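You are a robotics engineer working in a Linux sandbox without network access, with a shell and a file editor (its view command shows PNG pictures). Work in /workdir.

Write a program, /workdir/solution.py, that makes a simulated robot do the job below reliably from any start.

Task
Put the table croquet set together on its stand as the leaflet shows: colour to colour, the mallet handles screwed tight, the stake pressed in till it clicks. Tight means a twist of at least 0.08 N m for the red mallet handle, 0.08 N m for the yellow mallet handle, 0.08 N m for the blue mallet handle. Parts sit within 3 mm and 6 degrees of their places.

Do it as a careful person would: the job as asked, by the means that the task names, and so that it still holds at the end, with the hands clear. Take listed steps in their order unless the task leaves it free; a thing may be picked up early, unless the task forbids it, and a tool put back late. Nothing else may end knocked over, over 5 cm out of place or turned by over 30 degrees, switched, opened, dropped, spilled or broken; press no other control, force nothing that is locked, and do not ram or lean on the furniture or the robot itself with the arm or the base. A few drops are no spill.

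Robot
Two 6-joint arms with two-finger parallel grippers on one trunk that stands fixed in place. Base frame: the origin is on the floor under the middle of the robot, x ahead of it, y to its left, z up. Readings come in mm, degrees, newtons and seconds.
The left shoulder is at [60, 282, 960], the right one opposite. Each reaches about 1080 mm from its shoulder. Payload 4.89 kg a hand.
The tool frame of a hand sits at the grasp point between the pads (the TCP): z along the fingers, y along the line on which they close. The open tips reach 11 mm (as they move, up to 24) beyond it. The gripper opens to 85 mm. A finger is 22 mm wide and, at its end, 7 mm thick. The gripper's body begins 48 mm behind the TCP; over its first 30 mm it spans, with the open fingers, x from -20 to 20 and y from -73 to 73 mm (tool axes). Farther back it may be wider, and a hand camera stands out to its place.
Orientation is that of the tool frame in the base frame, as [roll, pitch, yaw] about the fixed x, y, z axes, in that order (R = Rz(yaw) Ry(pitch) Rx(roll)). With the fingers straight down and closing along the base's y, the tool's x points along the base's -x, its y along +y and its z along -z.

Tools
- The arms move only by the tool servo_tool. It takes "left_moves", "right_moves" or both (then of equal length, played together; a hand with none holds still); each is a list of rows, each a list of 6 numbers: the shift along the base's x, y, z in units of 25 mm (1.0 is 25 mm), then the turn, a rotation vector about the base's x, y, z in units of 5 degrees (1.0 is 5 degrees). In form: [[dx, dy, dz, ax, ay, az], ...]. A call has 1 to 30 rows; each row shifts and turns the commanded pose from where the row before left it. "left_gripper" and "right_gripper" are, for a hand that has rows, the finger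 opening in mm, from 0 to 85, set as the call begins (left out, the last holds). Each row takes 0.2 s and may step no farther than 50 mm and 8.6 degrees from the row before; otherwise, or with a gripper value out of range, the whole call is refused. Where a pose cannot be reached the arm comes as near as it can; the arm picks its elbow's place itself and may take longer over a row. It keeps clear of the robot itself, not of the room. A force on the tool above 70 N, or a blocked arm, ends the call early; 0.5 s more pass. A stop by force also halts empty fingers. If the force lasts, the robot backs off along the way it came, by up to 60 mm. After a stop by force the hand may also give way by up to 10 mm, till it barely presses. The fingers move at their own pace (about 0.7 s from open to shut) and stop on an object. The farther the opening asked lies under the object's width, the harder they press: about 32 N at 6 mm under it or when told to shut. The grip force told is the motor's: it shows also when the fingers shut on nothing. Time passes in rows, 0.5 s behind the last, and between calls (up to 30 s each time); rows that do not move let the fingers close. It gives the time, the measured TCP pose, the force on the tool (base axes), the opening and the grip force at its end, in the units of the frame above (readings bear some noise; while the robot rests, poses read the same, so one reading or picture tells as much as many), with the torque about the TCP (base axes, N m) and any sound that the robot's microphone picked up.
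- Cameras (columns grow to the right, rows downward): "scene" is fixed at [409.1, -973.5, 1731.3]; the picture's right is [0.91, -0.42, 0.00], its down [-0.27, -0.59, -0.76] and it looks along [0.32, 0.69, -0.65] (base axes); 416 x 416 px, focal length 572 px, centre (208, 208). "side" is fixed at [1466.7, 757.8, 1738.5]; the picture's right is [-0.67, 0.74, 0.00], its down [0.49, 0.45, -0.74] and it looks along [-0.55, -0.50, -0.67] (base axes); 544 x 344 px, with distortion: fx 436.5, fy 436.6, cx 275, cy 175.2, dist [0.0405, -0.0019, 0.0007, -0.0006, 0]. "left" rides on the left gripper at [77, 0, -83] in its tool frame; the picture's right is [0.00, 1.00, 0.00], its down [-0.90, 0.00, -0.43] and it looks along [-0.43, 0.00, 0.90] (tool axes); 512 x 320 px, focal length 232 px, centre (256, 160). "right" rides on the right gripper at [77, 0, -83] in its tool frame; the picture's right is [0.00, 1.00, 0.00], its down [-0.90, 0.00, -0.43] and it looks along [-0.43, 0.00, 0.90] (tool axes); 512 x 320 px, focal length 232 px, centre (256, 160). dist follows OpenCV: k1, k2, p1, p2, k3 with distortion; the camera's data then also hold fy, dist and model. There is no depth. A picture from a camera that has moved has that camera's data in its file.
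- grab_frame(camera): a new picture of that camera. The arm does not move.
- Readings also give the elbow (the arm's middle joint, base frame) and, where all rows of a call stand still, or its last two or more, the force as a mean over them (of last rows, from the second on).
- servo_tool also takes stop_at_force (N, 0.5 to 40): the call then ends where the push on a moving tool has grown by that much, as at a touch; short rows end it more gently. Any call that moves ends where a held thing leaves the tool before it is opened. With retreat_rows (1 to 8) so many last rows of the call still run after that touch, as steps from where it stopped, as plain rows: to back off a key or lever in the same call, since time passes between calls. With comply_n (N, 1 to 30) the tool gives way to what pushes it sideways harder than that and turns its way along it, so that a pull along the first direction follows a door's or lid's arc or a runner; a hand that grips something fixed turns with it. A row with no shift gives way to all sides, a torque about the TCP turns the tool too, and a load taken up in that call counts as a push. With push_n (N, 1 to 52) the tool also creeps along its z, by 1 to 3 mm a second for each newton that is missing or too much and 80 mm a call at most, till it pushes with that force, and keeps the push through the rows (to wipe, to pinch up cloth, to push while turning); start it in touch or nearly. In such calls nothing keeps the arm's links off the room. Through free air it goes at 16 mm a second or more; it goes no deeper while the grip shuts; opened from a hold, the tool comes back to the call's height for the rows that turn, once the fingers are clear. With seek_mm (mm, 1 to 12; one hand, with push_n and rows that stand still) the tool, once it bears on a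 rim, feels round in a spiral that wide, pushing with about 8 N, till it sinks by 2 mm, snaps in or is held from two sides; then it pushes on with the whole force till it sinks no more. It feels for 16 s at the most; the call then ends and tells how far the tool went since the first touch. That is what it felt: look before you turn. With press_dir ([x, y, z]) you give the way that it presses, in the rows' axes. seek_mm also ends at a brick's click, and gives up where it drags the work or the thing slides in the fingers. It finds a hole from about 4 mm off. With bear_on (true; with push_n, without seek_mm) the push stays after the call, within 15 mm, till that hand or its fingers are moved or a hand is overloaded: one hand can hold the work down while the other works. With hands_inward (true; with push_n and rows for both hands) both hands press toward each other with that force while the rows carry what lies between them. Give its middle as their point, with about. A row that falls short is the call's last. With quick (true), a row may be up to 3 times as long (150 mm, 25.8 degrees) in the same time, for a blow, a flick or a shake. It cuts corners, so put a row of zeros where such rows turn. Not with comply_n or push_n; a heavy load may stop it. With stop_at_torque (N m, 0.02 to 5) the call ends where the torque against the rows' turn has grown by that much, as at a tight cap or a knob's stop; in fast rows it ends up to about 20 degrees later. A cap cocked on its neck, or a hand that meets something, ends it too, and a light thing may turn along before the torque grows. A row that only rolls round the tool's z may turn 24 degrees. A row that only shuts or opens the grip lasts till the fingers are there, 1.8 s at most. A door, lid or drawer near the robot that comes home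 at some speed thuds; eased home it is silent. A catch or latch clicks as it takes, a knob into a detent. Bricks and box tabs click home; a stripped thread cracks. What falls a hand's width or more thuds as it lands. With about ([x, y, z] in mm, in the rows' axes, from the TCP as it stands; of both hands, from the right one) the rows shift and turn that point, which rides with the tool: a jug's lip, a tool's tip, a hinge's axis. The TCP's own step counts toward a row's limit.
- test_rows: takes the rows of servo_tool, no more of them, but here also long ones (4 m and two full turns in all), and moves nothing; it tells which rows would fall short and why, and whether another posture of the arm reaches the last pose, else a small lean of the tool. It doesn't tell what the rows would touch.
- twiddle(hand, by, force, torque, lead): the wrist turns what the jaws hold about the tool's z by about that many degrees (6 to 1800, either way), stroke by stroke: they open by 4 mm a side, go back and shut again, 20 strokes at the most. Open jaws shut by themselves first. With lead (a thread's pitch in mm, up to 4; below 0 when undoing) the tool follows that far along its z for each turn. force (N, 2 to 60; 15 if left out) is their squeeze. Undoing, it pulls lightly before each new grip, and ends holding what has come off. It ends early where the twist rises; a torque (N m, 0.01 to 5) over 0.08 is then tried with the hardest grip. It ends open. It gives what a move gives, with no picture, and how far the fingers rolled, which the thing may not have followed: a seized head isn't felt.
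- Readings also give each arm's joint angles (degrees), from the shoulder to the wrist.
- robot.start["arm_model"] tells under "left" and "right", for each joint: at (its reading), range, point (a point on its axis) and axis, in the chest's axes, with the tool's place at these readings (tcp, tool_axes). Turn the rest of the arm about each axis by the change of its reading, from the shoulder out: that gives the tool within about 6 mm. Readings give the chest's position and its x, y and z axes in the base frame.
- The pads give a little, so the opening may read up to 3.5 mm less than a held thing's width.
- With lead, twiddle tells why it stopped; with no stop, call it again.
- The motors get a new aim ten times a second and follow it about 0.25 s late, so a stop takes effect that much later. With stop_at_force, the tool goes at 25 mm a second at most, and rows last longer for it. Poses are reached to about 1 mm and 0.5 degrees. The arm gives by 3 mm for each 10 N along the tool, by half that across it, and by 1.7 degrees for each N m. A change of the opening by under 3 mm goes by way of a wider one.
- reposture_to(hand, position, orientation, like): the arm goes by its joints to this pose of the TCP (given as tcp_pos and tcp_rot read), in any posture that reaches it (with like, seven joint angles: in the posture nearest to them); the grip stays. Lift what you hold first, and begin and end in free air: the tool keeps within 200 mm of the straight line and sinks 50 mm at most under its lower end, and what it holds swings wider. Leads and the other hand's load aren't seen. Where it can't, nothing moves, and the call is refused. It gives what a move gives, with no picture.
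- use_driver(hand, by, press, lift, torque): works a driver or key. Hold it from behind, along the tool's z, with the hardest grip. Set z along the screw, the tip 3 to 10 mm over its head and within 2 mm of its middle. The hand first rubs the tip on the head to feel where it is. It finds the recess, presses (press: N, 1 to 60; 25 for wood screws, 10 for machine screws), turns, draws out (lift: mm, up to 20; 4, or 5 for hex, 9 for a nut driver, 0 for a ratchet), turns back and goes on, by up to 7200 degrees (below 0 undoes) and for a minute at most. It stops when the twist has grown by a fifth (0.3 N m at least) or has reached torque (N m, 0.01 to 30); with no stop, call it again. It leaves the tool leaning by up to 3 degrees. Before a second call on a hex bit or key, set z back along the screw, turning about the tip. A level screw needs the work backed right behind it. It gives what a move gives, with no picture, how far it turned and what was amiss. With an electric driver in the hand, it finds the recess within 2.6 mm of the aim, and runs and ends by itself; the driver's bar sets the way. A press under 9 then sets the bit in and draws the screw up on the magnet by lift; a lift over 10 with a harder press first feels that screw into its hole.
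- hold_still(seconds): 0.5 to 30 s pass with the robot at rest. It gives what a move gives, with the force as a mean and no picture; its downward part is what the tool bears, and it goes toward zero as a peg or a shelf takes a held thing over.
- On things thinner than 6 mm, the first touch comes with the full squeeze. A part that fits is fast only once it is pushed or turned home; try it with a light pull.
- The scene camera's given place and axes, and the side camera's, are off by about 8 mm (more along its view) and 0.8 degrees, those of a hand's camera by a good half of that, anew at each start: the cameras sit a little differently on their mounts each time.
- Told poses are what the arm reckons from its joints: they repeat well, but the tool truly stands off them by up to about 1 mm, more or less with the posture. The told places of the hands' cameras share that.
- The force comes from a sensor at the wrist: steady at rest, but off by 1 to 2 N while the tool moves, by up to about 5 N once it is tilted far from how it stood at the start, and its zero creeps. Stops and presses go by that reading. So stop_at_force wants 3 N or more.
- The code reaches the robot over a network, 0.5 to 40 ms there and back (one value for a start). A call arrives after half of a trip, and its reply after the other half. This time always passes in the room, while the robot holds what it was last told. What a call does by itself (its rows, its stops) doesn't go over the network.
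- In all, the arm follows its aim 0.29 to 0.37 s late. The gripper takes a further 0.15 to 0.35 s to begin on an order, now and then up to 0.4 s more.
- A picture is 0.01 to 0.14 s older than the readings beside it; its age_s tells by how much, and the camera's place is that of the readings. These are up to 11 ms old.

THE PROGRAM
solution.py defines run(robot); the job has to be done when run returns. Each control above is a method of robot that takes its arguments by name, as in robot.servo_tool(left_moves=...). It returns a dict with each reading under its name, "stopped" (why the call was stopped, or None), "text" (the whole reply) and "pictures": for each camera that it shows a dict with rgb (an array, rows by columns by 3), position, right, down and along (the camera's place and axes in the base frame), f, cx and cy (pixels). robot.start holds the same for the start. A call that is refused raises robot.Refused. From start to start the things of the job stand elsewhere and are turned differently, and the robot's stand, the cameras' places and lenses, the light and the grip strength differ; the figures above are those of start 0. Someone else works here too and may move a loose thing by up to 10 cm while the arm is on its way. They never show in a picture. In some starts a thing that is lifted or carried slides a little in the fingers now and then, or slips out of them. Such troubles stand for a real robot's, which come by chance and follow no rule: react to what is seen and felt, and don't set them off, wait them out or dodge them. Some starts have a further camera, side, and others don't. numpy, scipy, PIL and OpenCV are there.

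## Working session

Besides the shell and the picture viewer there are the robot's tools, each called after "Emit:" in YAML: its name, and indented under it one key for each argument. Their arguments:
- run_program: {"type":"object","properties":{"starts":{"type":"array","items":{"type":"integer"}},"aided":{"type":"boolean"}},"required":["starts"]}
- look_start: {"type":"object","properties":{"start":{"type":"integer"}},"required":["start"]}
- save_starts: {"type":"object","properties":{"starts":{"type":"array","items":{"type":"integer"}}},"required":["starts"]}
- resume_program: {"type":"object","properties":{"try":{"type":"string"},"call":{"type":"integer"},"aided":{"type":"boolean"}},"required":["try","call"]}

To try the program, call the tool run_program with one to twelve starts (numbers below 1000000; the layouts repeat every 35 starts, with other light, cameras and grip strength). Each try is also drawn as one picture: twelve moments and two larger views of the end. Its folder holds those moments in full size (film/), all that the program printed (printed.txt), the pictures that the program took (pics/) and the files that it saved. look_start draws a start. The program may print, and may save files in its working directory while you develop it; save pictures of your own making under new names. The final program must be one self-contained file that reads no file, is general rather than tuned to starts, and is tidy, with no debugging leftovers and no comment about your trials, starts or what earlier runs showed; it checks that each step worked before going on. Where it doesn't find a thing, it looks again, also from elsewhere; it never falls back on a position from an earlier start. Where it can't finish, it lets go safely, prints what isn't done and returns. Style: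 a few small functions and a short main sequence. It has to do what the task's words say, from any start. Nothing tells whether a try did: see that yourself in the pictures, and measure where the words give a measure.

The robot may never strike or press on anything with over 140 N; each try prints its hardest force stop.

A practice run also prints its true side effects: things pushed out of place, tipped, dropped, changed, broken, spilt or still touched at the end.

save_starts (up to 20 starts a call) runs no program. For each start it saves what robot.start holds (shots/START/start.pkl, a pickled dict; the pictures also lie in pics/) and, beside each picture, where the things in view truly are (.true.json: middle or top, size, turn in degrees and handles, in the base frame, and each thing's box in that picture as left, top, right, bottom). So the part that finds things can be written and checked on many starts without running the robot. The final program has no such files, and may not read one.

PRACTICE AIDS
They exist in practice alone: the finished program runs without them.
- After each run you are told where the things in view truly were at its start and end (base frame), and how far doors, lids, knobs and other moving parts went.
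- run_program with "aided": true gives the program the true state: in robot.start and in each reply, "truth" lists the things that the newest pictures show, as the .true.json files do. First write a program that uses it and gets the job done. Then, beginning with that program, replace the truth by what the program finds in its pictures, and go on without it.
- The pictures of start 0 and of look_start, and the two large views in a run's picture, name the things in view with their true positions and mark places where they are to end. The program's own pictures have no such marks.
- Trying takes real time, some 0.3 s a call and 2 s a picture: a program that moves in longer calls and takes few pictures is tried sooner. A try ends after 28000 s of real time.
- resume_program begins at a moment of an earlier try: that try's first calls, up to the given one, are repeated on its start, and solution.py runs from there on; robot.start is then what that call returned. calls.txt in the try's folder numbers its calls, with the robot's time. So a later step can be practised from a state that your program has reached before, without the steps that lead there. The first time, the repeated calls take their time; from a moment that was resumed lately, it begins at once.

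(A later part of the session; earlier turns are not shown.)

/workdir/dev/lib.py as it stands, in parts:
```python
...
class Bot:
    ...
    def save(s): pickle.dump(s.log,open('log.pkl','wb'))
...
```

Emit:
run_program:
  starts: [300,301,302,303,304,305,306,307,308,309,310,311]

```text
start 300: the program ran to its end; ended at 990 s after 345 calls; force stops 0; side effects: none; picture: runs/039_start300/film.png
truly, at the start (base frame, mm): croquet stand middle [748.0, -28.0, 758.0], turned 121.0 degrees; red mallet head middle [736.0, 175.0, 757.0], turned 34.0 degrees; red croquet ball middle [628.0, 420.0, 764.0], turned 108.0 degrees; yellow mallet head middle [805.0, 320.0, 761.0], turned -65.0 degrees; yellow croquet ball middle [878.0, 214.0, 764.0], turned -144.0 degrees; blue mallet head middle [879.0, 343.0, 761.0], turned -120.0 degrees; blue croquet ball middle [631.0, 215.0, 764.0], turned -176.0 degrees; wire hoop middle [670.0, -286.0, 782.0], turned -90.0 degrees; wire hoop middle [745.0, -286.0, 782.0], turned -90.0 degrees; wire hoop middle [670.0, -396.0, 782.0], turned -90.0 degrees; wire hoop middle [745.0, -396.0, 782.0], turned -90.0 degrees; red mallet handle middle [857.0, -371.0, 849.0], turned -90.0 degrees; yellow mallet handle middle [857.0, -251.0, 849.0], turned -90.0 degrees; blue mallet handle middle [857.0, -311.0, 849.0], turned -90.0 degrees; striped stake middle [856.0, -431.0, 803.0], turned -90.0 degrees; croquet parts board middle [775.0, 320.0, 746.0], turned -90.0 degrees
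truly, at the end (base frame, mm): croquet stand middle [718.0, -28.0, 758.0], turned 121.0 degrees; red mallet head middle [720.0, -129.0, 773.0], turned -58.0 degrees; red croquet ball middle [768.0, -100.0, 778.0], turned 78.0 degrees; yellow mallet head middle [675.0, -54.0, 773.0], turned -58.0 degrees; yellow croquet ball middle [723.0, -25.0, 778.0], turned -173.0 degrees; blue mallet head middle [630.0, 22.0, 773.0], turned -58.0 degrees; blue croquet ball middle [679.0, 51.0, 778.0], turned -175.0 degrees; wire hoop middle [793.0, -38.0, 794.0], turned -59.0 degrees; wire hoop middle [823.0, -88.0, 794.0], turned -59.0 degrees; wire hoop middle [713.0, 91.0, 794.0], turned -59.0 degrees; wire hoop middle [745.0, 43.0, 794.0], turned -59.0 degrees; red mallet handle middle [720.0, -129.0, 875.0], turned -69.0 degrees; yellow mallet handle middle [675.0, -54.0, 875.0], turned -70.0 degrees; blue mallet handle middle [630.0, 22.0, 875.0], turned -59.0 degrees; striped stake middle [768.0, 2.0, 816.0], turned -59.0 degrees; croquet parts board middle [766.0, -341.0, 751.0], turned -90.0 degrees
truly, parts that move: toaster cancel button slides from 0 (shut) to 2 (open) mm: -0 at the start, -0 to -0 on the way, -0 at the end
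The set is together.

start 301: the program ran to its end; ended at 925 s after 314 calls; force stops 0; side effects: none; picture: runs/039_start301/film.png
truly, at the start (base frame, mm): croquet stand middle [818.0, 112.0, 758.0], turned 158.0 degrees; red mallet head middle [663.0, 427.0, 759.0], turned -116.0 degrees; red croquet ball middle [676.0, 284.0, 764.0], turned 77.0 degrees; yellow mallet head middle [819.0, 302.0, 761.0], turned 112.0 degrees; yellow croquet ball middle [811.0, 534.0, 756.0], turned 69.0 degrees; blue mallet head middle [828.0, 431.0, 761.0], turned 155.0 degrees; blue croquet ball middle [961.0, 357.0, 764.0], turned 179.0 degrees; wire hoop middle [729.0, -235.0, 782.0], turned -90.0 degrees; wire hoop middle [804.0, -235.0, 782.0], turned -90.0 degrees; wire hoop middle [728.0, -345.0, 782.0], turned -90.0 degrees; wire hoop middle [803.0, -345.0, 782.0], turned -90.0 degrees; red mallet handle middle [915.0, -320.0, 849.0], turned -90.0 degrees; yellow mallet handle middle [915.0, -200.0, 849.0], turned -90.0 degrees; blue mallet handle middle [915.0, -260.0, 849.0], turned -90.0 degrees; striped stake middle [915.0, -380.0, 803.0], turned -90.0 degrees; croquet parts board middle [825.0, -290.0, 751.0], turned -90.0 degrees
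truly, at the end (base frame, mm): croquet stand middle [743.0, 6.0, 758.0], turned 113.0 degrees; red mallet head middle [732.0, -94.0, 773.0], turned 115.0 degrees; red croquet ball middle [783.0, -72.0, 778.0], turned 43.0 degrees; yellow mallet head middle [697.0, -14.0, 773.0], turned 115.0 degrees; yellow croquet ball middle [748.0, 8.0, 778.0], turned 4.0 degrees; blue mallet head middle [662.0, 67.0, 773.0], turned 115.0 degrees; blue croquet ball middle [713.0, 89.0, 778.0], turned 172.0 degrees; wire hoop middle [813.0, -14.0, 794.0], turned -67.0 degrees; wire hoop middle [836.0, -68.0, 794.0], turned -67.0 degrees; wire hoop middle [756.0, 126.0, 794.0], turned -67.0 degrees; wire hoop middle [777.0, 72.0, 794.0], turned 113.0 degrees; red mallet handle middle [732.0, -94.0, 875.0], turned -57.0 degrees; yellow mallet handle middle [697.0, -14.0, 875.0], turned -64.0 degrees; blue mallet handle middle [662.0, 67.0, 875.0], turned -65.0 degrees; striped stake middle [796.0, 29.0, 816.0], turned -6.0 degrees; croquet parts board middle [825.0, 370.0, 746.0], turned -90.0 degrees
The set is together.

start 302: the program ran to its end; ended at 929 s after 305 calls; force stops 0; side effects: none; picture: runs/039_start302/film.png
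truly, at the start (base frame, mm): croquet stand middle [819.0, 2.0, 758.0], turned -95.0 degrees; red mallet head middle [750.0, 445.0, 758.0], turned -90.0 degrees; red croquet ball middle [624.0, 129.0, 756.0], turned -168.0 degrees; yellow mallet head middle [672.0, 467.0, 753.0], turned 177.0 degrees; yellow croquet ball middle [735.0, 161.0, 756.0], turned -171.0 degrees; blue mallet head middle [906.0, 220.0, 761.0], turned 10.0 degrees; blue croquet ball middle [667.0, 20.0, 756.0], turned 156.0 degrees; wire hoop middle [679.0, -285.0, 782.0], turned -90.0 degrees; wire hoop middle [754.0, -285.0, 782.0], turned -90.0 degrees; wire hoop middle [678.0, -395.0, 782.0], turned -90.0 degrees; wire hoop middle [753.0, -395.0, 782.0], turned -90.0 degrees; red mallet handle middle [865.0, -370.0, 849.0], turned -90.0 degrees; yellow mallet handle middle [865.0, -250.0, 849.0], turned -90.0 degrees; blue mallet handle middle [865.0, -310.0, 849.0], turned -90.0 degrees; striped stake middle [865.0, -430.0, 803.0], turned -90.0 degrees; croquet parts board middle [768.0, 306.0, 746.0], turned -86.0 degrees
truly, at the end (base frame, mm): croquet stand middle [730.0, -73.0, 758.0], turned -158.0 degrees; red mallet head middle [830.0, -87.0, 773.0], turned 23.0 degrees; red croquet ball middle [810.0, -35.0, 778.0], turned -178.0 degrees; yellow mallet head middle [749.0, -119.0, 773.0], turned 23.0 degrees; yellow croquet ball middle [728.0, -67.0, 778.0], turned 180.0 degrees; blue mallet head middle [666.0, -152.0, 773.0], turned 23.0 degrees; blue croquet ball middle [646.0, -99.0, 778.0], turned 177.0 degrees; wire hoop middle [753.0, -3.0, 794.0], turned 22.0 degrees; wire hoop middle [806.0, 21.0, 794.0], turned -158.0 degrees; wire hoop middle [612.0, -59.0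, 794.0], turned 21.0 degrees; wire hoop middle [666.0, -38.0, 794.0], turned 22.0 degrees; red mallet handle middle [830.0, -87.0, 875.0], turned -62.0 degrees; yellow mallet handle middle [749.0, -119.0, 875.0], turned -72.0 degrees; blue mallet handle middle [666.0, -152.0, 875.0], turned -61.0 degrees; striped stake middle [709.0, -19.0, 816.0], turned -54.0 degrees; croquet parts board middle [775.0, -341.0, 751.0], turned -90.0 degrees
truly, parts that move: toaster cancel button slides from 0 (shut) to 2 (open) mm: -0 at the start, -0 to -0 on the way, -0 at the end
The set is together.

start 303: the program ran to its end; ended at 893 s after 308 calls; force stops 0; side effects: none; picture: runs/039_start303/film.png
truly, at the start (base frame, mm): croquet stand middle [763.0, 85.0, 758.0], turned -23.0 degrees; red mallet head middle [909.0, 259.0, 761.0], turned -154.0 degrees; red croquet ball middle [627.0, 397.0, 764.0], turned -175.0 degrees; yellow mallet head middle [607.0, 272.0, 757.0], turned 81.0 degrees; yellow croquet ball middle [858.0, 385.0, 764.0], turned 177.0 degrees; blue mallet head middle [679.0, 520.0, 753.0], turned -3.0 degrees; blue croquet ball middle [794.0, 271.0, 764.0], turned -12.0 degrees; wire hoop middle [675.0, -225.0, 782.0], turned -96.0 degrees; wire hoop middle [749.0, -233.0, 782.0], turned -96.0 degrees; wire hoop middle [664.0, -335.0, 782.0], turned -96.0 degrees; wire hoop middle [739.0, -342.0, 782.0], turned -96.0 degrees; red mallet handle middle [852.0, -328.0, 849.0], turned -96.0 degrees; yellow mallet handle middle [863.0, -209.0, 849.0], turned -96.0 degrees; blue mallet handle middle [858.0, -268.0, 849.0], turned -96.0 degrees; striped stake middle [846.0, -388.0, 803.0], turned -96.0 degrees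; croquet parts board middle [765.0, -290.0, 751.0], turned -96.0 degrees
truly, at the end (base frame, mm): croquet stand middle [718.0, 55.0, 758.0], turned -5.0 degrees; red mallet head middle [635.0, 112.0, 773.0], turned 176.0 degrees; red croquet ball middle [630.0, 56.0, 778.0], turned -179.0 degrees; yellow mallet head middle [723.0, 105.0, 773.0], turned 177.0 degrees; yellow croquet ball middle [718.0, 49.0, 778.0], turned 173.0 degrees; blue mallet head middle [810.0, 98.0, 773.0], turned -3.0 degrees; blue croquet ball middle [805.0, 42.0, 778.0], turned -17.0 degrees; wire hoop middle [666.0, -1.0, 794.0], turned -4.0 degrees; wire hoop middle [609.0, 5.0, 794.0], turned -4.0 degrees; wire hoop middle [818.0, -13.0, 794.0], turned -5.0 degrees; wire hoop middle [760.0, -8.0, 794.0], turned -4.0 degrees; red mallet handle middle [635.0, 112.0, 875.0], turned -63.0 degrees; yellow mallet handle middle [723.0, 105.0, 875.0], turned -64.0 degrees; blue mallet handle middle [810.0, 98.0, 875.0], turned -73.0 degrees; striped stake middle [714.0, -3.0, 816.0], turned -70.0 degrees; croquet parts board middle [775.0, 370.0, 746.0], turned -90.0 degrees
The set is together.

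start 304: the program ran to its end; ended at 871 s after 306 calls; force stops 0; side effects: none; picture: runs/039_start304/film.png
truly, at the start (base frame, mm): croquet stand middle [790.0, 5.0, 758.0], turned -50.0 degrees; red mallet head middle [789.0, 302.0, 761.0], turned 92.0 degrees; red croquet ball middle [636.0, 281.0, 764.0], turned 109.0 degrees; yellow mallet head middle [757.0, 485.0, 753.0], turned 75.0 degrees; yellow croquet ball middle [918.0, 319.0, 764.0], turned -146.0 degrees; blue mallet head middle [844.0, 258.0, 761.0], turned -112.0 degrees; blue croquet ball middle [773.0, 393.0, 764.0], turned -3.0 degrees; wire hoop middle [679.0, -285.0, 782.0], turned -90.0 degrees; wire hoop middle [754.0, -285.0, 782.0], turned -90.0 degrees; wire hoop middle [678.0, -395.0, 782.0], turned -90.0 degrees; wire hoop middle [753.0, -395.0, 782.0], turned -90.0 degrees; red mallet handle middle [865.0, -370.0, 849.0], turned -90.0 degrees; yellow mallet handle middle [865.0, -250.0, 849.0], turned -90.0 degrees; blue mallet handle middle [865.0, -310.0, 849.0], turned -90.0 degrees; striped stake middle [865.0, -430.0, 803.0], turned -90.0 degrees
truly, at the end (base frame, mm): croquet stand middle [714.0, 5.0, 758.0], turned -68.0 degrees; red mallet head middle [727.0, 105.0, 773.0], turned 114.0 degrees; red croquet ball middle [675.0, 84.0, 778.0], turned 101.0 degrees; yellow mallet head middle [761.0, 24.0, 773.0], turned -66.0 degrees; yellow croquet ball middle [709.0, 3.0, 778.0], turned 177.0 degrees; blue mallet head middle [794.0, -57.0, 773.0], turned -66.0 degrees; blue croquet ball middle [742.0, -79.0, 778.0], turned -39.0 degrees; wire hoop middle [642.0, 25.0, 794.0], turned -68.0 degrees; wire hoop middle [620.0, 79.0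, 794.0], turned -68.0 degrees; wire hoop middle [701.0, -114.0, 794.0], turned -68.0 degrees; wire hoop middle [678.0, -61.0, 794.0], turned -67.0 degrees; red mallet handle middle [727.0, 105.0, 875.0], turned -50.0 degrees; yellow mallet handle middle [761.0, 24.0, 875.0], turned -66.0 degrees; blue mallet handle middle [794.0, -57.0, 875.0], turned -64.0 degrees; striped stake middle [661.0, -17.0, 816.0], turned -53.0 degrees; croquet parts board middle [775.0, -340.0, 751.0], turned -90.0 degrees
truly, parts that move: toaster browning dial turns from 0 (shut) to 250 (open) degrees: 100 at the start, 100 to 100 on the way, 100 at the end; toaster cancel button slides from 0 (shut) to 2 (open) mm: -0 at the start, -0 to -0 on the way, -0 at the end
red mallet handle: the stand is not where it was
The set is together.

start 305: the program ran to its end; ended at 848 s after 299 calls; force stops 0; side effects: none; picture: runs/039_start305/film.png
truly, at the start (base frame, mm): croquet stand middle [755.0, -43.0, 758.0], turned -168.0 degrees; red mallet head middle [775.0, 560.0, 753.0], turned -51.0 degrees; red croquet ball middle [843.0, 297.0, 764.0], turned 170.0 degrees; yellow mallet head middle [639.0, 495.0, 758.0], turned -89.0 degrees; yellow croquet ball middle [794.0, 119.0, 756.0], turned 89.0 degrees; blue mallet head middle [904.0, 421.0, 761.0], turned 171.0 degrees; blue croquet ball middle [927.0, 252.0, 764.0], turned 5.0 degrees; wire hoop middle [679.0, -235.0, 782.0], turned -90.0 degrees; wire hoop middle [754.0, -235.0, 782.0], turned -90.0 degrees; wire hoop middle [678.0, -345.0, 782.0], turned -90.0 degrees; wire hoop middle [753.0, -345.0, 782.0], turned -90.0 degrees; red mallet handle middle [865.0, -320.0, 849.0], turned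 -90.0 degrees; yellow mallet handle middle [865.0, -200.0, 849.0], turned -90.0 degrees; blue mallet handle middle [865.0, -260.0, 849.0], turned -90.0 degrees; striped stake middle [865.0, -380.0, 803.0], turned -90.0 degrees; croquet parts board middle [775.0, -290.0, 751.0], turned -90.0 degrees
truly, at the end (base frame, mm): croquet stand middle [725.0, -58.0, 758.0], turned -176.0 degrees; red mallet head middle [816.0, -103.0, 773.0], turned -175.0 degrees; red croquet ball middle [813.0, -47.0, 778.0], turned 145.0 degrees; yellow mallet head middle [728.0, -108.0, 773.0], turned -175.0 degrees; yellow croquet ball middle [725.0, -52.0, 778.0], turned 64.0 degrees; blue mallet head middle [640.0, -114.0, 773.0], turned -175.0 degrees; blue croquet ball middle [637.0, -58.0, 778.0], turned -23.0 degrees; wire hoop middle [768.0, 2.0, 794.0], turned 4.0 degrees; wire hoop middle [826.0, 5.0, 794.0], turned 4.0 degrees; wire hoop middle [617.0, -9.0, 794.0], turned 3.0 degrees; wire hoop middle [674.0, -4.0, 794.0], turned 4.0 degrees; red mallet handle middle [816.0, -103.0, 875.0], turned -64.0 degrees; yellow mallet handle middle [728.0, -108.0, 875.0], turned -78.0 degrees; blue mallet handle middle [640.0, -114.0, 875.0], turned -64.0 degrees; striped stake middle [721.0, 0.0, 816.0], turned -57.0 degrees; croquet parts board middle [782.0, 350.0, 746.0], turned -91.0 degrees
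truly, parts that move: toaster browning dial turns from 0 (shut) to 250 (open) degrees: 100 at the start, 100 to 100 on the way, 100 at the end
The set is together.

start 306: the program ran to its end; ended at 1132 s after 405 calls; force stops 0; side effects: none; picture: runs/039_start306/film.png
truly, at the start (base frame, mm): croquet stand middle [743.0, 41.0, 758.0], turned -178.0 degrees; red mallet head middle [716.0, 220.0, 753.0], turned -51.0 degrees; red croquet ball middle [623.0, 254.0, 756.0], turned -40.0 degrees; yellow mallet head middle [796.0, 551.0, 759.0], turned 106.0 degrees; yellow croquet ball middle [866.0, 168.0, 756.0], turned -17.0 degrees; blue mallet head middle [906.0, 500.0, 761.0], turned 110.0 degrees; blue croquet ball middle [918.0, 330.0, 764.0], turned -1.0 degrees; wire hoop middle [659.0, -183.0, 782.0], turned -91.0 degrees; wire hoop middle [734.0, -184.0, 782.0], turned -91.0 degrees; wire hoop middle [657.0, -293.0, 782.0], turned -91.0 degrees; wire hoop middle [732.0, -294.0, 782.0], turned -91.0 degrees; red mallet handle middle [844.0, -270.0, 849.0], turned -91.0 degrees; yellow mallet handle middle [845.0, -150.0, 849.0], turned -91.0 degrees; blue mallet handle middle [845.0, -210.0, 849.0], turned -91.0 degrees; striped stake middle [843.0, -330.0, 803.0], turned -91.0 degrees; croquet parts board middle [754.0, -239.0, 751.0], turned -91.0 degrees
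truly, at the end (base frame, mm): croquet stand middle [713.0, -18.0, 758.0], turned -178.0 degrees; red mallet head middle [802.0, -65.0, 773.0], turned 3.0 degrees; red croquet ball middle [800.0, -9.0, 778.0], turned -65.0 degrees; yellow mallet head middle [714.0, -68.0, 773.0], turned 3.0 degrees; yellow croquet ball middle [712.0, -12.0, 778.0], turned -15.0 degrees; blue mallet head middle [626.0, -71.0, 773.0], turned 3.0 degrees; blue croquet ball middle [624.0, -15.0, 778.0], turned -31.0 degrees; wire hoop middle [816.0, 42.0, 794.0], turned -178.0 degrees; wire hoop middle [606.0, 35.0, 794.0], turned 2.0 degrees; wire hoop middle [664.0, 37.0, 794.0], turned 2.0 degrees; red mallet handle middle [802.0, -65.0, 875.0], turned -74.0 degrees; yellow mallet handle middle [714.0, -68.0, 875.0], turned -72.0 degrees; blue mallet handle middle [626.0, -71.0, 875.0], turned -70.0 degrees; striped stake middle [711.0, 40.0, 816.0], turned -59.0 degrees; croquet parts board middle [784.0, 419.0, 746.0], turned -84.0 degrees; croquet parts board middle [754.0, -239.0, 751.0], turned -91.0 degrees
yellow mallet head: it slipped out of the fingers
The set is together.

start 307: the program ran to its end; ended at 939 s after 326 calls; force stops 0; side effects: none; picture: runs/039_start307/film.png
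truly, at the start (base frame, mm): croquet stand middle [852.0, 59.0, 758.0], turned 90.0 degrees; red mallet head middle [900.0, 416.0, 761.0], turned -31.0 degrees; red croquet ball middle [678.0, 167.0, 756.0], turned 14.0 degrees; yellow mallet head middle [634.0, 502.0, 758.0], turned -21.0 degrees; yellow croquet ball middle [783.0, 545.0, 756.0], turned -49.0 degrees; blue mallet head middle [604.0, 195.0, 753.0], turned 109.0 degrees; blue croquet ball middle [660.0, 317.0, 764.0], turned -116.0 degrees; wire hoop middle [679.0, -235.0, 782.0], turned -90.0 degrees; wire hoop middle [754.0, -235.0, 782.0], turned -90.0 degrees; wire hoop middle [678.0, -345.0, 782.0], turned -90.0 degrees; wire hoop middle [753.0, -345.0, 782.0], turned -90.0 degrees; red mallet handle middle [865.0, -320.0, 849.0], turned -90.0 degrees; yellow mallet handle middle [865.0, -200.0, 849.0], turned -90.0 degrees; blue mallet handle middle [865.0, -260.0, 849.0], turned -90.0 degrees; striped stake middle [865.0, -380.0, 803.0], turned -90.0 degrees; croquet parts board middle [775.0, 370.0, 746.0], turned -90.0 degrees
truly, at the end (base frame, mm): croquet stand middle [747.0, 0.0, 758.0], turned 90.0 degrees; red mallet head middle [697.0, -89.0, 773.0], turned -88.0 degrees; red croquet ball middle [753.0, -88.0, 778.0], turned 44.0 degrees; yellow mallet head middle [697.0, -1.0, 773.0], turned -88.0 degrees; yellow croquet ball middle [753.0, 0.0, 778.0], turned -140.0 degrees; blue mallet head middle [696.0, 88.0, 773.0], turned 92.0 degrees; blue croquet ball middle [752.0, 88.0, 778.0], turned -145.0 degrees; wire hoop middle [804.0, -47.0, 794.0], turned -90.0 degrees; wire hoop middle [804.0, -105.0, 794.0], turned -90.0 degrees; wire hoop middle [803.0, 105.0, 794.0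], turned -90.0 degrees; wire hoop middle [806.0, 47.0, 794.0], turned -90.0 degrees; red mallet handle middle [697.0, -89.0, 875.0], turned -77.0 degrees; yellow mallet handle middle [697.0, -1.0, 875.0], turned -74.0 degrees; blue mallet handle middle [696.0, 88.0, 875.0], turned -57.0 degrees; striped stake middle [805.0, 0.0, 816.0], turned -60.0 degrees; croquet parts board middle [775.0, 370.0, 746.0], turned -90.0 degrees
red mallet head: it slipped out of the fingers
The set is together.

start 308: the program ran to its end; ended at 1259 s after 477 calls; force stops 0; side effects: none; picture: runs/039_start308/film.png
truly, at the start (base frame, mm): croquet stand middle [801.0, 31.0, 758.0], turned -94.0 degrees; red mallet head middle [852.0, 458.0, 758.0], turned 26.0 degrees; red croquet ball middle [656.0, 351.0, 756.0], turned 30.0 degrees; yellow mallet head middle [682.0, 436.0, 761.0], turned 88.0 degrees; yellow croquet ball middle [942.0, 43.0, 756.0], turned 51.0 degrees; blue mallet head middle [965.0, 361.0, 761.0], turned -97.0 degrees; blue croquet ball middle [688.0, 219.0, 764.0], turned -91.0 degrees; wire hoop middle [722.0, -274.0, 782.0], turned -97.0 degrees; wire hoop middle [796.0, -284.0, 782.0], turned -97.0 degrees; wire hoop middle [708.0, -383.0, 782.0], turned -97.0 degrees; wire hoop middle [782.0, -393.0, 782.0], turned -97.0 degrees; red mallet handle middle [896.0, -382.0, 849.0], turned -97.0 degrees; yellow mallet handle middle [911.0, -263.0, 849.0], turned -97.0 degrees; blue mallet handle middle [904.0, -323.0, 849.0], turned -97.0 degrees; striped stake middle [889.0, -442.0, 803.0], turned -97.0 degrees; croquet parts board middle [811.0, -341.0, 751.0], turned -97.0 degrees
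truly, at the end (base frame, mm): croquet stand middle [725.0, 32.0, 758.0], turned -94.0 degrees; red mallet head middle [782.0, 116.0, 773.0], turned -93.0 degrees; red croquet ball middle [726.0, 120.0, 778.0], turned 24.0 degrees; yellow mallet head middle [775.0, 28.0, 773.0], turned 87.0 degrees; yellow croquet ball middle [719.0, 32.0, 778.0], turned 78.0 degrees; blue mallet head middle [769.0, -60.0, 773.0], turned -93.0 degrees; blue croquet ball middle [713.0, -55.0, 778.0], turned -93.0 degrees; wire hoop middle [672.0, 82.0, 794.0], turned -94.0 degrees; wire hoop middle [677.0, 141.0, 794.0], turned -94.0 degrees; wire hoop middle [664.0, -11.0, 794.0], turned -94.0 degrees; wire hoop middle [662.0, -69.0, 794.0], turned 86.0 degrees; red mallet handle middle [782.0, 116.0, 875.0], turned -54.0 degrees; yellow mallet handle middle [775.0, 28.0, 875.0], turned -61.0 degrees; blue mallet handle middle [769.0, -60.0, 875.0], turned -61.0 degrees; striped stake middle [668.0, 36.0, 816.0], turned -57.0 degrees; croquet parts board middle [807.0, -339.0, 751.0], turned -98.0 degrees
truly, parts that move: toaster cancel button slides from 0 (shut) to 2 (open) mm: -0 at the start, -0 to -0 on the way, -0 at the end
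hoop 2: it slipped out of the fingers
hoop 4: it slipped out of the fingers
hoop 4: it slipped out of the fingers
hoop 4: it slipped out of the fingers
The set is together.

start 309: the program ran to its end; ended at 865 s after 285 calls; force stops 0; side effects: none; picture: runs/039_start309/film.png
truly, at the start (base frame, mm): croquet stand middle [777.0, 28.0, 758.0], turned 86.0 degrees; red mallet head middle [732.0, 267.0, 761.0], turned 127.0 degrees; red croquet ball middle [637.0, -8.0, 756.0], turned -43.0 degrees; yellow mallet head middle [671.0, 550.0, 753.0], turned 155.0 degrees; yellow croquet ball middle [607.0, 310.0, 756.0], turned 169.0 degrees; blue mallet head middle [908.0, 213.0, 753.0], turned -156.0 degrees; blue croquet ball middle [941.0, 392.0, 756.0], turned 162.0 degrees; wire hoop middle [659.0, -232.0, 782.0], turned -91.0 degrees; wire hoop middle [734.0, -233.0, 782.0], turned -91.0 degrees; wire hoop middle [657.0, -342.0, 782.0], turned -91.0 degrees; wire hoop middle [732.0, -343.0, 782.0], turned -91.0 degrees; red mallet handle middle [844.0, -320.0, 849.0], turned -91.0 degrees; yellow mallet handle middle [846.0, -200.0, 849.0], turned -91.0 degrees; blue mallet handle middle [845.0, -260.0, 849.0], turned -91.0 degrees; striped stake middle [843.0, -380.0, 803.0], turned -91.0 degrees; croquet parts board middle [754.0, -289.0, 751.0], turned -91.0 degrees
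truly, at the end (base frame, mm): croquet stand middle [777.0, 28.0, 758.0], turned 86.0 degrees; red mallet head middle [721.0, -57.0, 773.0], turned 88.0 degrees; red croquet ball middle [777.0, -60.0, 778.0], turned -47.0 degrees; yellow mallet head middle [727.0, 31.0, 773.0], turned 88.0 degrees; yellow croquet ball middle [783.0, 28.0, 778.0], turned 136.0 degrees; blue mallet head middle [733.0, 120.0, 773.0], turned 88.0 degrees; blue croquet ball middle [788.0, 116.0, 778.0], turned 120.0 degrees; wire hoop middle [831.0, -22.0, 794.0], turned -94.0 degrees; wire hoop middle [829.0, -80.0, 794.0], turned -94.0 degrees; wire hoop middle [842.0, 129.0, 794.0], turned -94.0 degrees; wire hoop middle [837.0, 71.0, 794.0], turned -94.0 degrees; red mallet handle middle [721.0, -57.0, 875.0], turned -56.0 degrees; yellow mallet handle middle [727.0, 31.0, 875.0], turned -77.0 degrees; blue mallet handle middle [733.0, 120.0, 875.0], turned -59.0 degrees; striped stake middle [835.0, 25.0, 816.0], turned -65.0 degrees; croquet parts board middle [775.0, 370.0, 746.0], turned -90.0 degrees
truly, parts that move: toaster browning dial turns from 0 (shut) to 250 (open) degrees: 100 at the start, 100 to 100 on the way, 100 at the end; toaster cancel button slides from 0 (shut) to 2 (open) mm: -0 at the start, -0 to -0 on the way, -0 at the end
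The set is together.

start 310: the program ran to its end; ended at 916 s after 332 calls; force stops 0; side effects: none; picture: runs/039_start310/film.png
truly, at the start (base frame, mm): croquet stand middle [759.0, 57.0, 758.0], turned -82.0 degrees; red mallet head middle [919.0, 178.0, 753.0], turned 157.0 degrees; red croquet ball middle [688.0, 535.0, 764.0], turned -151.0 degrees; yellow mallet head middle [716.0, 282.0, 758.0], turned -110.0 degrees; yellow croquet ball middle [860.0, 386.0, 764.0], turned 146.0 degrees; blue mallet head middle [816.0, 476.0, 761.0], turned 127.0 degrees; blue croquet ball middle [825.0, 329.0, 764.0], turned -42.0 degrees; wire hoop middle [679.0, -185.0, 782.0], turned -89.0 degrees; wire hoop middle [754.0, -184.0, 782.0], turned -89.0 degrees; wire hoop middle [681.0, -295.0, 782.0], turned -89.0 degrees; wire hoop middle [756.0, -294.0, 782.0], turned -89.0 degrees; red mallet handle middle [867.0, -268.0, 849.0], turned -89.0 degrees; yellow mallet handle middle [865.0, -148.0, 849.0], turned -89.0 degrees; blue mallet handle middle [866.0, -208.0, 849.0], turned -89.0 degrees; striped stake middle [868.0, -328.0, 803.0], turned -89.0 degrees; croquet parts board middle [777.0, -239.0, 751.0], turned -89.0 degrees
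truly, at the end (base frame, mm): croquet stand middle [714.0, 56.0, 758.0], turned -82.0 degrees; red mallet head middle [751.0, 150.0, 773.0], turned 99.0 degrees; red croquet ball middle [696.0, 142.0, 778.0], turned 125.0 degrees; yellow mallet head middle [763.0, 64.0, 773.0], turned -81.0 degrees; yellow croquet ball middle [708.0, 55.0, 778.0], turned 124.0 degrees; blue mallet head middle [776.0, -24.0, 773.0], turned -81.0 degrees; blue croquet ball middle [720.0, -32.0, 778.0], turned -63.0 degrees; wire hoop middle [649.0, 94.0, 794.0], turned -82.0 degrees; wire hoop middle [642.0, 152.0, 794.0], turned -82.0 degrees; wire hoop middle [669.0, -56.0, 794.0], turned -82.0 degrees; wire hoop middle [662.0, 1.0, 794.0], turned -82.0 degrees; red mallet handle middle [751.0, 150.0, 875.0], turned -47.0 degrees; yellow mallet handle middle [763.0, 64.0, 875.0], turned -64.0 degrees; blue mallet handle middle [776.0, -24.0, 875.0], turned -80.0 degrees; striped stake middle [656.0, 48.0, 816.0], turned -52.0 degrees; croquet parts board middle [775.0, 420.0, 746.0], turned -90.0 degrees
The set is together.

start 311: the program ran to its end; ended at 844 s after 301 calls; force stops 0; side effects: none; picture: runs/039_start311/film.png
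truly, at the start (base frame, mm): croquet stand middle [692.0, 39.0, 758.0], turned -104.0 degrees; red mallet head middle [638.0, 419.0, 761.0], turned 89.0 degrees; red croquet ball middle [733.0, 228.0, 756.0], turned 48.0 degrees; yellow mallet head middle [775.0, 276.0, 761.0], turned -107.0 degrees; yellow croquet ball middle [845.0, 70.0, 756.0], turned 38.0 degrees; blue mallet head middle [619.0, 322.0, 759.0], turned -44.0 degrees; blue croquet ball middle [745.0, 396.0, 764.0], turned -67.0 degrees; wire hoop middle [664.0, -229.0, 782.0], turned -92.0 degrees; wire hoop middle [739.0, -232.0, 782.0], turned -92.0 degrees; wire hoop middle [660.0, -339.0, 782.0], turned -92.0 degrees; wire hoop middle [735.0, -342.0, 782.0], turned -92.0 degrees; red mallet handle middle [847.0, -321.0, 849.0], turned -92.0 degrees; yellow mallet handle middle [852.0, -201.0, 849.0], turned -92.0 degrees; blue mallet handle middle [849.0, -261.0, 849.0], turned -92.0 degrees; striped stake middle [845.0, -381.0, 803.0], turned -92.0 degrees; croquet parts board middle [758.0, -288.0, 751.0], turned -92.0 degrees
truly, at the end (base frame, mm): croquet stand middle [692.0, 39.0, 758.0], turned -104.0 degrees; red mallet head middle [761.0, 113.0, 773.0], turned 78.0 degrees; red croquet ball middle [707.0, 126.0, 778.0], turned 34.0 degrees; yellow mallet head middle [740.0, 27.0, 773.0], turned -102.0 degrees; yellow croquet ball middle [686.0, 41.0, 778.0], turned 24.0 degrees; blue mallet head middle [720.0, -58.0, 773.0], turned -102.0 degrees; blue croquet ball middle [665.0, -45.0, 778.0], turned -111.0 degrees; wire hoop middle [661.0, 155.0, 794.0], turned -104.0 degrees; wire hoop middle [648.0, 98.0, 794.0], turned -104.0 degrees; wire hoop middle [623.0, 7.0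, 794.0], turned -104.0 degrees; wire hoop middle [612.0, -49.0, 794.0], turned -104.0 degrees; red mallet handle middle [761.0, 113.0, 875.0], turned -57.0 degrees; yellow mallet handle middle [740.0, 27.0, 875.0], turned -93.0 degrees; blue mallet handle middle [720.0, -58.0, 875.0], turned -72.0 degrees; striped stake middle [635.0, 53.0, 816.0], turned -61.0 degrees; croquet parts board middle [780.0, 370.0, 746.0], turned -88.0 degrees
The set is together.
```

View /workdir/runs/039_start306/film.png

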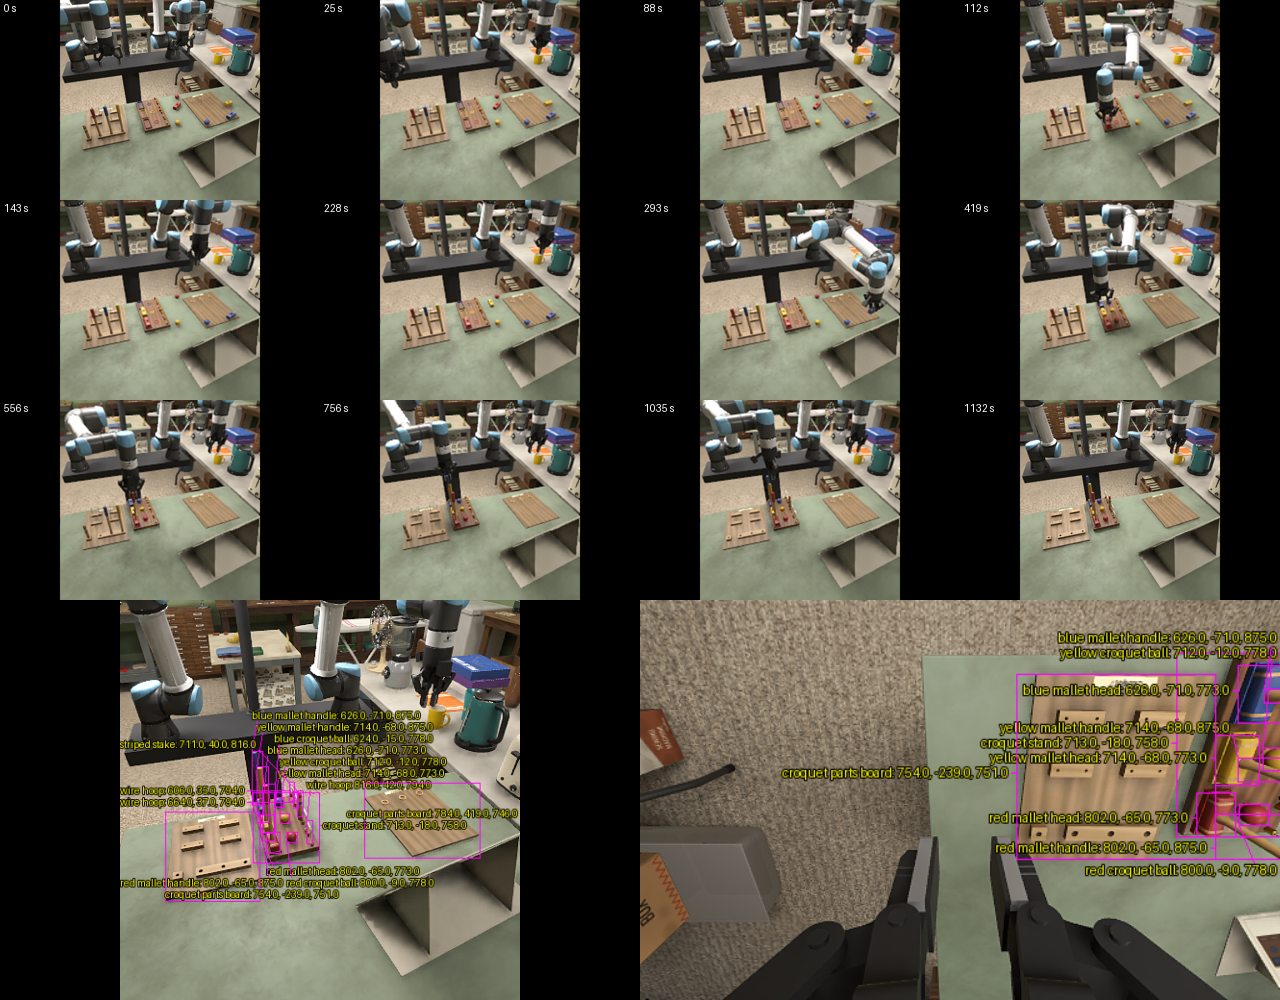

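```bash
cd /workdir/runs/039_start306; ls pics | tail -12; ls film; tail -25 calls.txt | cut -c1-200; grep -c . calls.txt; grep -n twiddle calls.txt | cut -c1-300
```

```text
441_left.json
441_left.png
443_left.json
443_left.png
446_right.json
446_right.png
448_right.json
448_right.png
451_left.json
451_left.png
453_left.json
453_left.png
00_0s.png
01_25s.png
02_88s.png
03_112s.png
04_143s.png
05_228s.png
06_293s.png
07_419s.png
08_556s.png
09_756s.png
10_1035s.png
11_1132s.png
381 1065.8 s servo_tool
382 1067.9 s servo_tool
383 1069.7 s servo_tool
384 1069.7 s grab_frame
385 1074.9 s servo_tool
386 1080.4 s servo_tool
387 1080.4 s grab_frame
388 1086.0 s servo_tool
389 1086.0 s grab_frame
390 1091.2 s servo_tool
391 1096.3 s servo_tool
392 1096.3 s grab_frame
393 1098.1 s servo_tool
394 1098.1 s grab_frame
395 1103.4 s servo_tool
396 1108.8 s servo_tool
397 1108.8 s grab_frame
398 1114.4 s servo_tool
399 1114.4 s grab_frame
400 1119.8 s servo_tool
401 1124.6 s servo_tool
402 1124.6 s grab_frame
403 1126.4 s servo_tool
404 1126.4 s grab_frame
405 1131.6 s servo_tool
405
211:211 519.5 s twiddle
212:212 555.8 s twiddle
232:232 637.1 s twiddle
233:233 673.3 s twiddle
253:253 755.6 s twiddle
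254:254 791.6 s twiddle
```

```bash
cd /workdir/runs/039_start306/pics; ls *.png | tail -16 | tr '\n' ' '; python3 - <<'E'
from PIL import Image
import glob
fs=sorted(glob.glob('*.png'))[-6:]
W=Image.new('RGB',(1536,1440))
for i,f in enumerate(fs):
    W.paste(Image.open(f).resize((768,480),Image.LANCZOS),((i%2)*768,(i//2)*480))
W.save('/tmp/a.png'); print(fs)
E
```

```text
406_right.png 411_right.png 413_right.png 416_right.png 420_left.png 425_left.png 427_left.png 432_left.png 435_right.png 437_right.png 441_left.png 443_left.png 446_right.png 448_right.png 451_left.png 453_left.png ['441_left.png', '443_left.png', '446_right.png', '448_right.png', '451_left.png', '453_left.png']
```

View /tmp/a.png

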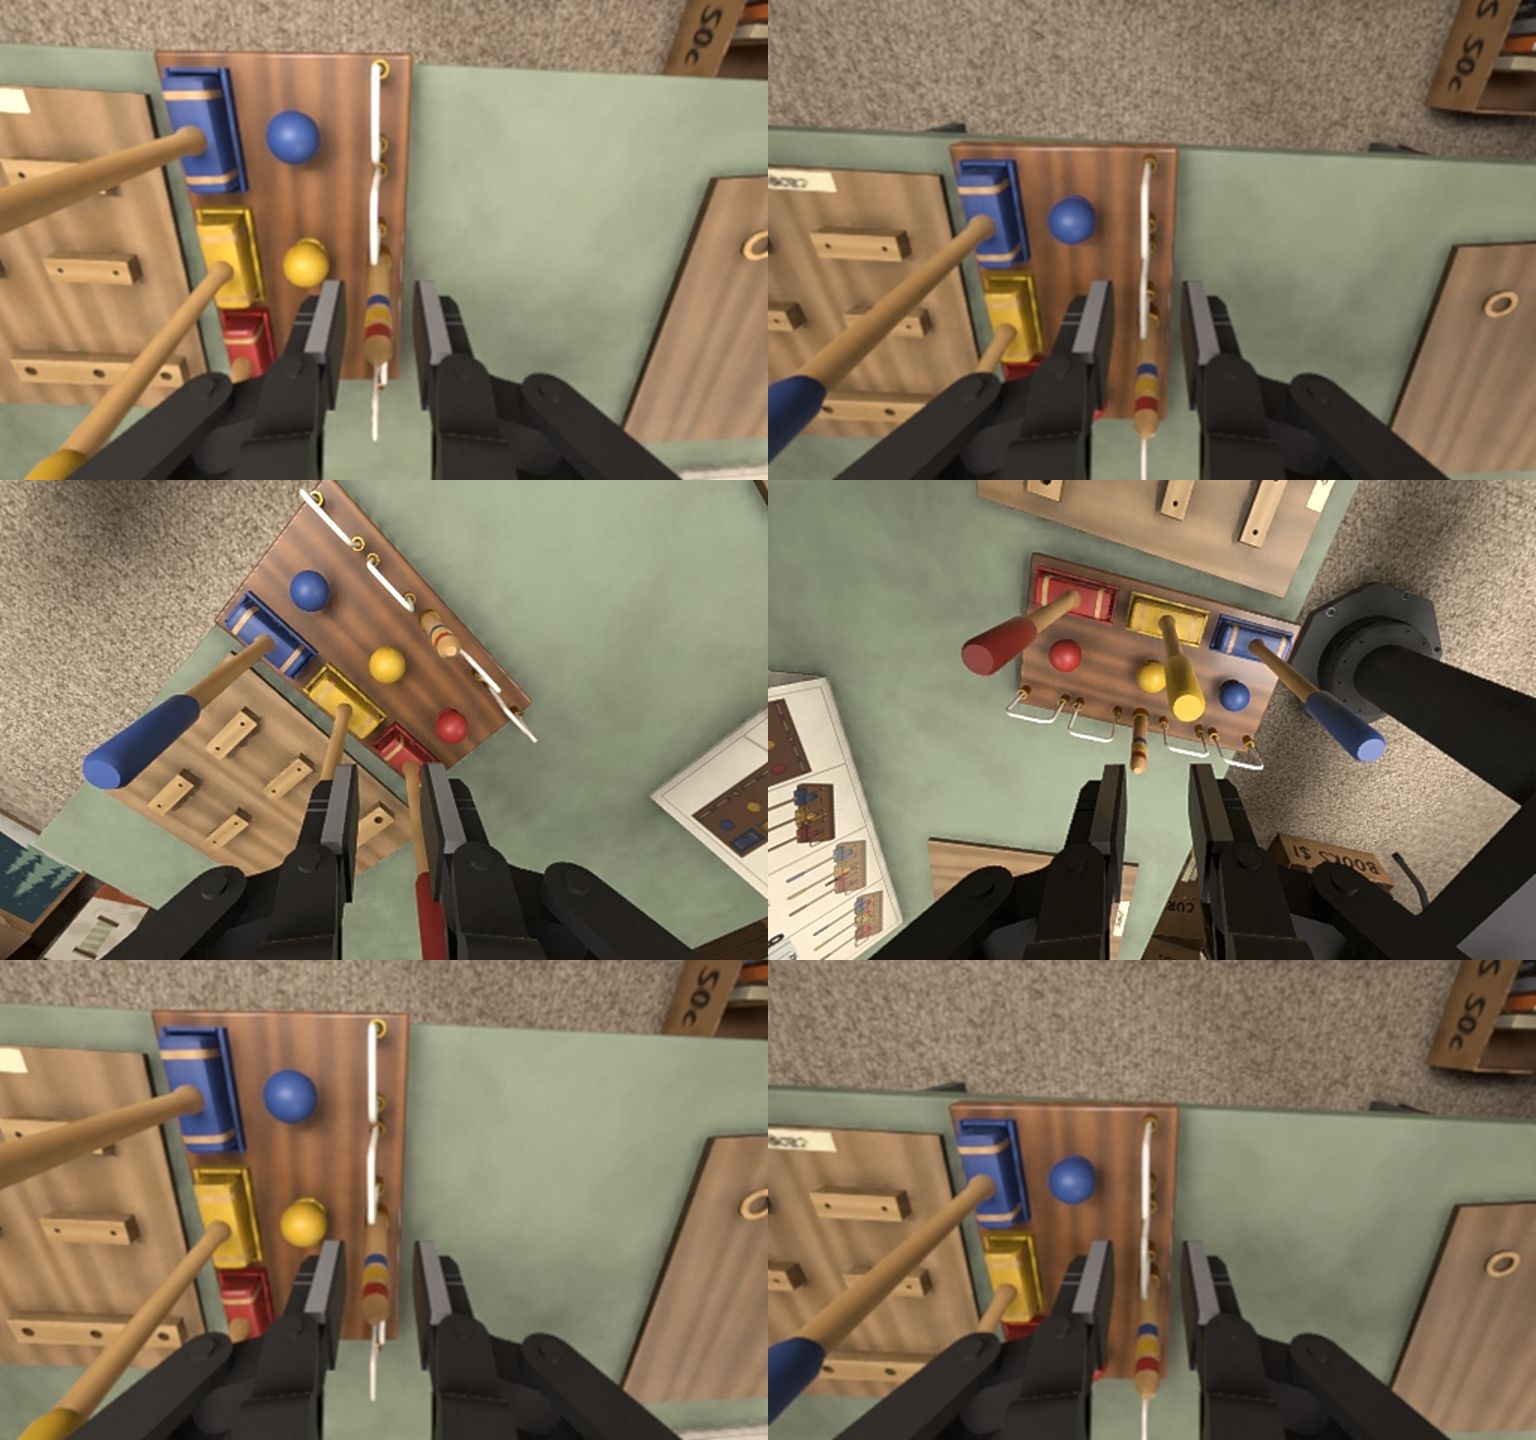

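```bash
cd /workdir/dev; cat > m39.py <<'E'
import numpy as np
# start: stand x y yaw | heads r y b | balls r y b | hoops | stake
D={
300:((718,-28,121),[(720,-129),(675,-54),(630,22)],[(768,-100),(723,-25),(679,51)],[(793,-38),(823,-88),(713,91),(745,43)],(768,2)),
301:((743,6,113),[(732,-94),(697,-14),(662,67)],[(783,-72),(748,8),(713,89)],[(813,-14),(836,-68),(756,126),(777,72)],(796,29)),
302:((730,-73,-158),[(830,-87),(749,-119),(666,-152)],[(810,-35),(728,-67),(646,-99)],[(753,-3),(806,21),(612,-59),(666,-38)],(709,-19)),
303:((718,55,-5),[(635,112),(723,105),(810,98)],[(630,56),(718,49),(805,42)],[(666,-1),(609,5),(818,-13),(760,-8)],(714,-3)),
304:((714,5,-68),[(727,105),(761,24),(794,-57)],[(675,84),(709,3),(742,-79)],[(642,25),(620,79),(701,-114),(678,-61)],(661,-17)),
305:((725,-58,-176),[(816,-103),(728,-108),(640,-114)],[(813,-47),(725,-52),(637,-58)],[(768,2),(826,5),(617,-9),(674,-4)],(721,0)),
306:((713,-18,-178),[(802,-65),(714,-68),(626,-71)],[(800,-9),(712,-12),(624,-15)],[(816,42),(606,35),(664,37)],(711,40)),
307:((747,0,90),[(697,-89),(697,-1),(696,88)],[(753,-88),(753,0),(752,88)],[(804,-47),(804,-105),(803,105),(806,47)],(805,0)),
308:((725,32,-94),[(782,116),(775,28),(769,-60)],[(726,120),(719,32),(713,-55)],[(672,82),(677,141),(664,-11),(662,-69)],(668,36)),
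309:((777,28,86),[(721,-57),(727,31),(733,120)],[(777,-60),(783,28),(788,116)],[(831,-22),(829,-80),(842,129),(837,71)],(835,25)),
310:((714,56,-82),[(751,150),(763,64),(776,-24)],[(696,142),(708,55),(720,-32)],[(649,94),(642,152),(669,-56),(662,1)],(656,48)),
311:((692,39,-104),[(761,113),(740,27),(720,-58)],[(707,126),(686,41),(665,-45)],[(661,155),(648,98),(623,7),(612,-49)],(635,53)),
}
def report(D):
  for s,(st,H,B,O,K) in D.items():
    P=np.array([st[:2],*B,K],float); Q=np.array([(0,0),(-88,-6),(0,-6),(88,-6),(0,-58)],float)
    p,q=P-P.mean(0),Q-Q.mean(0); a=np.arctan2((q[:,0]*p[:,1]-q[:,1]*p[:,0]).sum(),(p*q).sum())
    R=np.array([[np.cos(a),-np.sin(a)],[np.sin(a),np.cos(a)]]); f=lambda X:(np.array(X,float)-P.mean(0))@R+Q.mean(0)
    h=f(H)-[(-88,50),(0,50),(88,50)]; o=f(O); o=o[np.argsort(o[:,0])]
    o=o-np.array([(min((-105,-47,47,105),key=lambda u:abs(u-x)),-58) for x in o[:,0]])
    print(s,'heads',np.hypot(*h.T).round(1),'balls/stake',np.hypot(*(f(P)-Q).T).max().round(1),'hoops u',o[:,0].round(1),'v',o[:,1].round(1))
if __name__=='__main__': report(D)
E
python3 m39.py
```

```text
300 heads [0.2 0.8 0.7] balls/stake 0.5 hoops u [-0.2  0.1  0.2 -0.2] v [-1.7 -1.3 -1.1  2. ]
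301 heads [0.7 0.2 0.4] balls/stake 0.4 hoops u [-0.   0.7 -0.1 -0.2] v [ 1.8  1.4  0.2 -2.1]
302 heads [0.4 0.8 0.7] balls/stake 0.3 hoops u [0.2 0.3 0.1 0. ] v [-1.7  1.3  2.3  2.2]
303 heads [0.7 0.9 0.2] balls/stake 0.5 hoops u [ 0.1 -0.6 -0.4 -0.2] v [-0.4 -1.9 -1.5 -1.9]
304 heads [0.4 0.5 0.4] balls/stake 0.4 hoops u [ 0.7  1.   0.2 -0. ] v [-1.  -1.2 -0.6  0.5]
305 heads [0.6 0.4 0.6] balls/stake 0.6 hoops u [ 0.3  0.4  0.6 -0.2] v [1.4 0.7 0.7 2. ]
306 heads [0.1 0.1 0.2] balls/stake 0.5 hoops u [-0.4 -0.3 -0.3] v [1.4 1.4 1.5]
307 heads [0.7 0.7 0.5] balls/stake 0.4 hoops u [-0.2 -0.2 -0.2 -0.2] v [ 1.3  1.  -1.4  1.3]
308 heads [0.3 0.3 0.5] balls/stake 0.5 hoops u [-0.3  0.9  0.3  0.3] v [ 1.7  1.1 -0.   2.2]
309 heads [0.8 0.4 1. ] balls/stake 0.4 hoops u [ 0.1  0.1 -0.7 -0.5] v [-0.7  0.8  0.6 -0.9]
310 heads [0.4 1.4 0.8] balls/stake 0.4 hoops u [-0.   0.4  0.3 -0.3] v [-0.1 -1.1 -0.9 -1.7]
311 heads [0.4 0.4 0.7] balls/stake 0.4 hoops u [-0.2  0.3  0.6 -0.4] v [ 0.5  1.5 -1.1  1.5]
```

```bash
cd /workdir/runs; for s in 245 246 247 248 250 251 252 253 254 256 258 262; do echo "== $s"; grep twiddle 038_start$s/dev.log | grep -o 'stopped.*' | cut -c1-150 | sort | uniq -c; grep -c snap 038_start$s/dev.log; tac 038_start$s/dev.log | grep '^in_seat hoop' | head -4 | grep -o 'tilt [0-9./]*' | tr '\n' ' '; echo; done
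```

```text
== 245
      3 stopped: the twist at the wrist rose to the torque asked for
1
tilt 0.7/0 tilt 2.4/2 tilt 1.8/2 tilt 2.6/3 
== 246
      3 stopped: the twist at the wrist rose to the torque asked for
1
tilt 2.2/2 tilt 1.6/2 tilt 2.3/2 tilt 1.4/2 
== 247
      3 stopped: the twist at the wrist rose to the torque asked for
1
tilt 1.6/2 tilt 2.6/2 tilt 1.4/2 tilt 2.3/2 
== 248
      3 stopped: the twist at the wrist rose to the torque asked for
1
tilt 1.8/2 tilt 0.6/0 tilt 1.2/2 tilt 0.6/0 
== 250
      3 stopped: the twist at the wrist rose to the torque asked for
1
tilt 2.9/3 tilt 1.4/2 tilt 1.9/1 tilt 2.1/3 
== 251
      3 stopped: the twist at the wrist rose to the torque asked for
1
tilt 2.0/2 tilt 1.6/2 tilt 2.5/3 tilt 0.4/0 
== 252
      4 stopped: the twist at the wrist rose to the torque asked for
1
tilt 0.5/2 tilt 2.0/0 tilt 0.8/0 tilt 0.8/0 
== 253
      3 stopped: the twist at the wrist rose to the torque asked for
1
tilt 1.0/0 tilt 3.0/3 tilt 1.5/2 tilt 1.8/2 
== 254
      3 stopped: the twist at the wrist rose to the torque asked for
1
tilt 0.4/0 tilt 0.3/0 tilt 1.7/2 tilt 2.4/2 
== 256
      3 stopped: the twist at the wrist rose to the torque asked for
1
tilt 1.7/2 tilt 2.4/3 tilt 2.9/3 tilt 0.3/0 
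== 258
      3 stopped: the twist at the wrist rose to the torque asked for
1
tilt 1.2/1 tilt 1.8/2 tilt 0.3/0 tilt 0.3/0 
== 262
      3 stopped: the twist at the wrist rose to the torque asked for
1
tilt 0.7/0 tilt 1.8/2 tilt 2.0/2 tilt 1.8/2 
```

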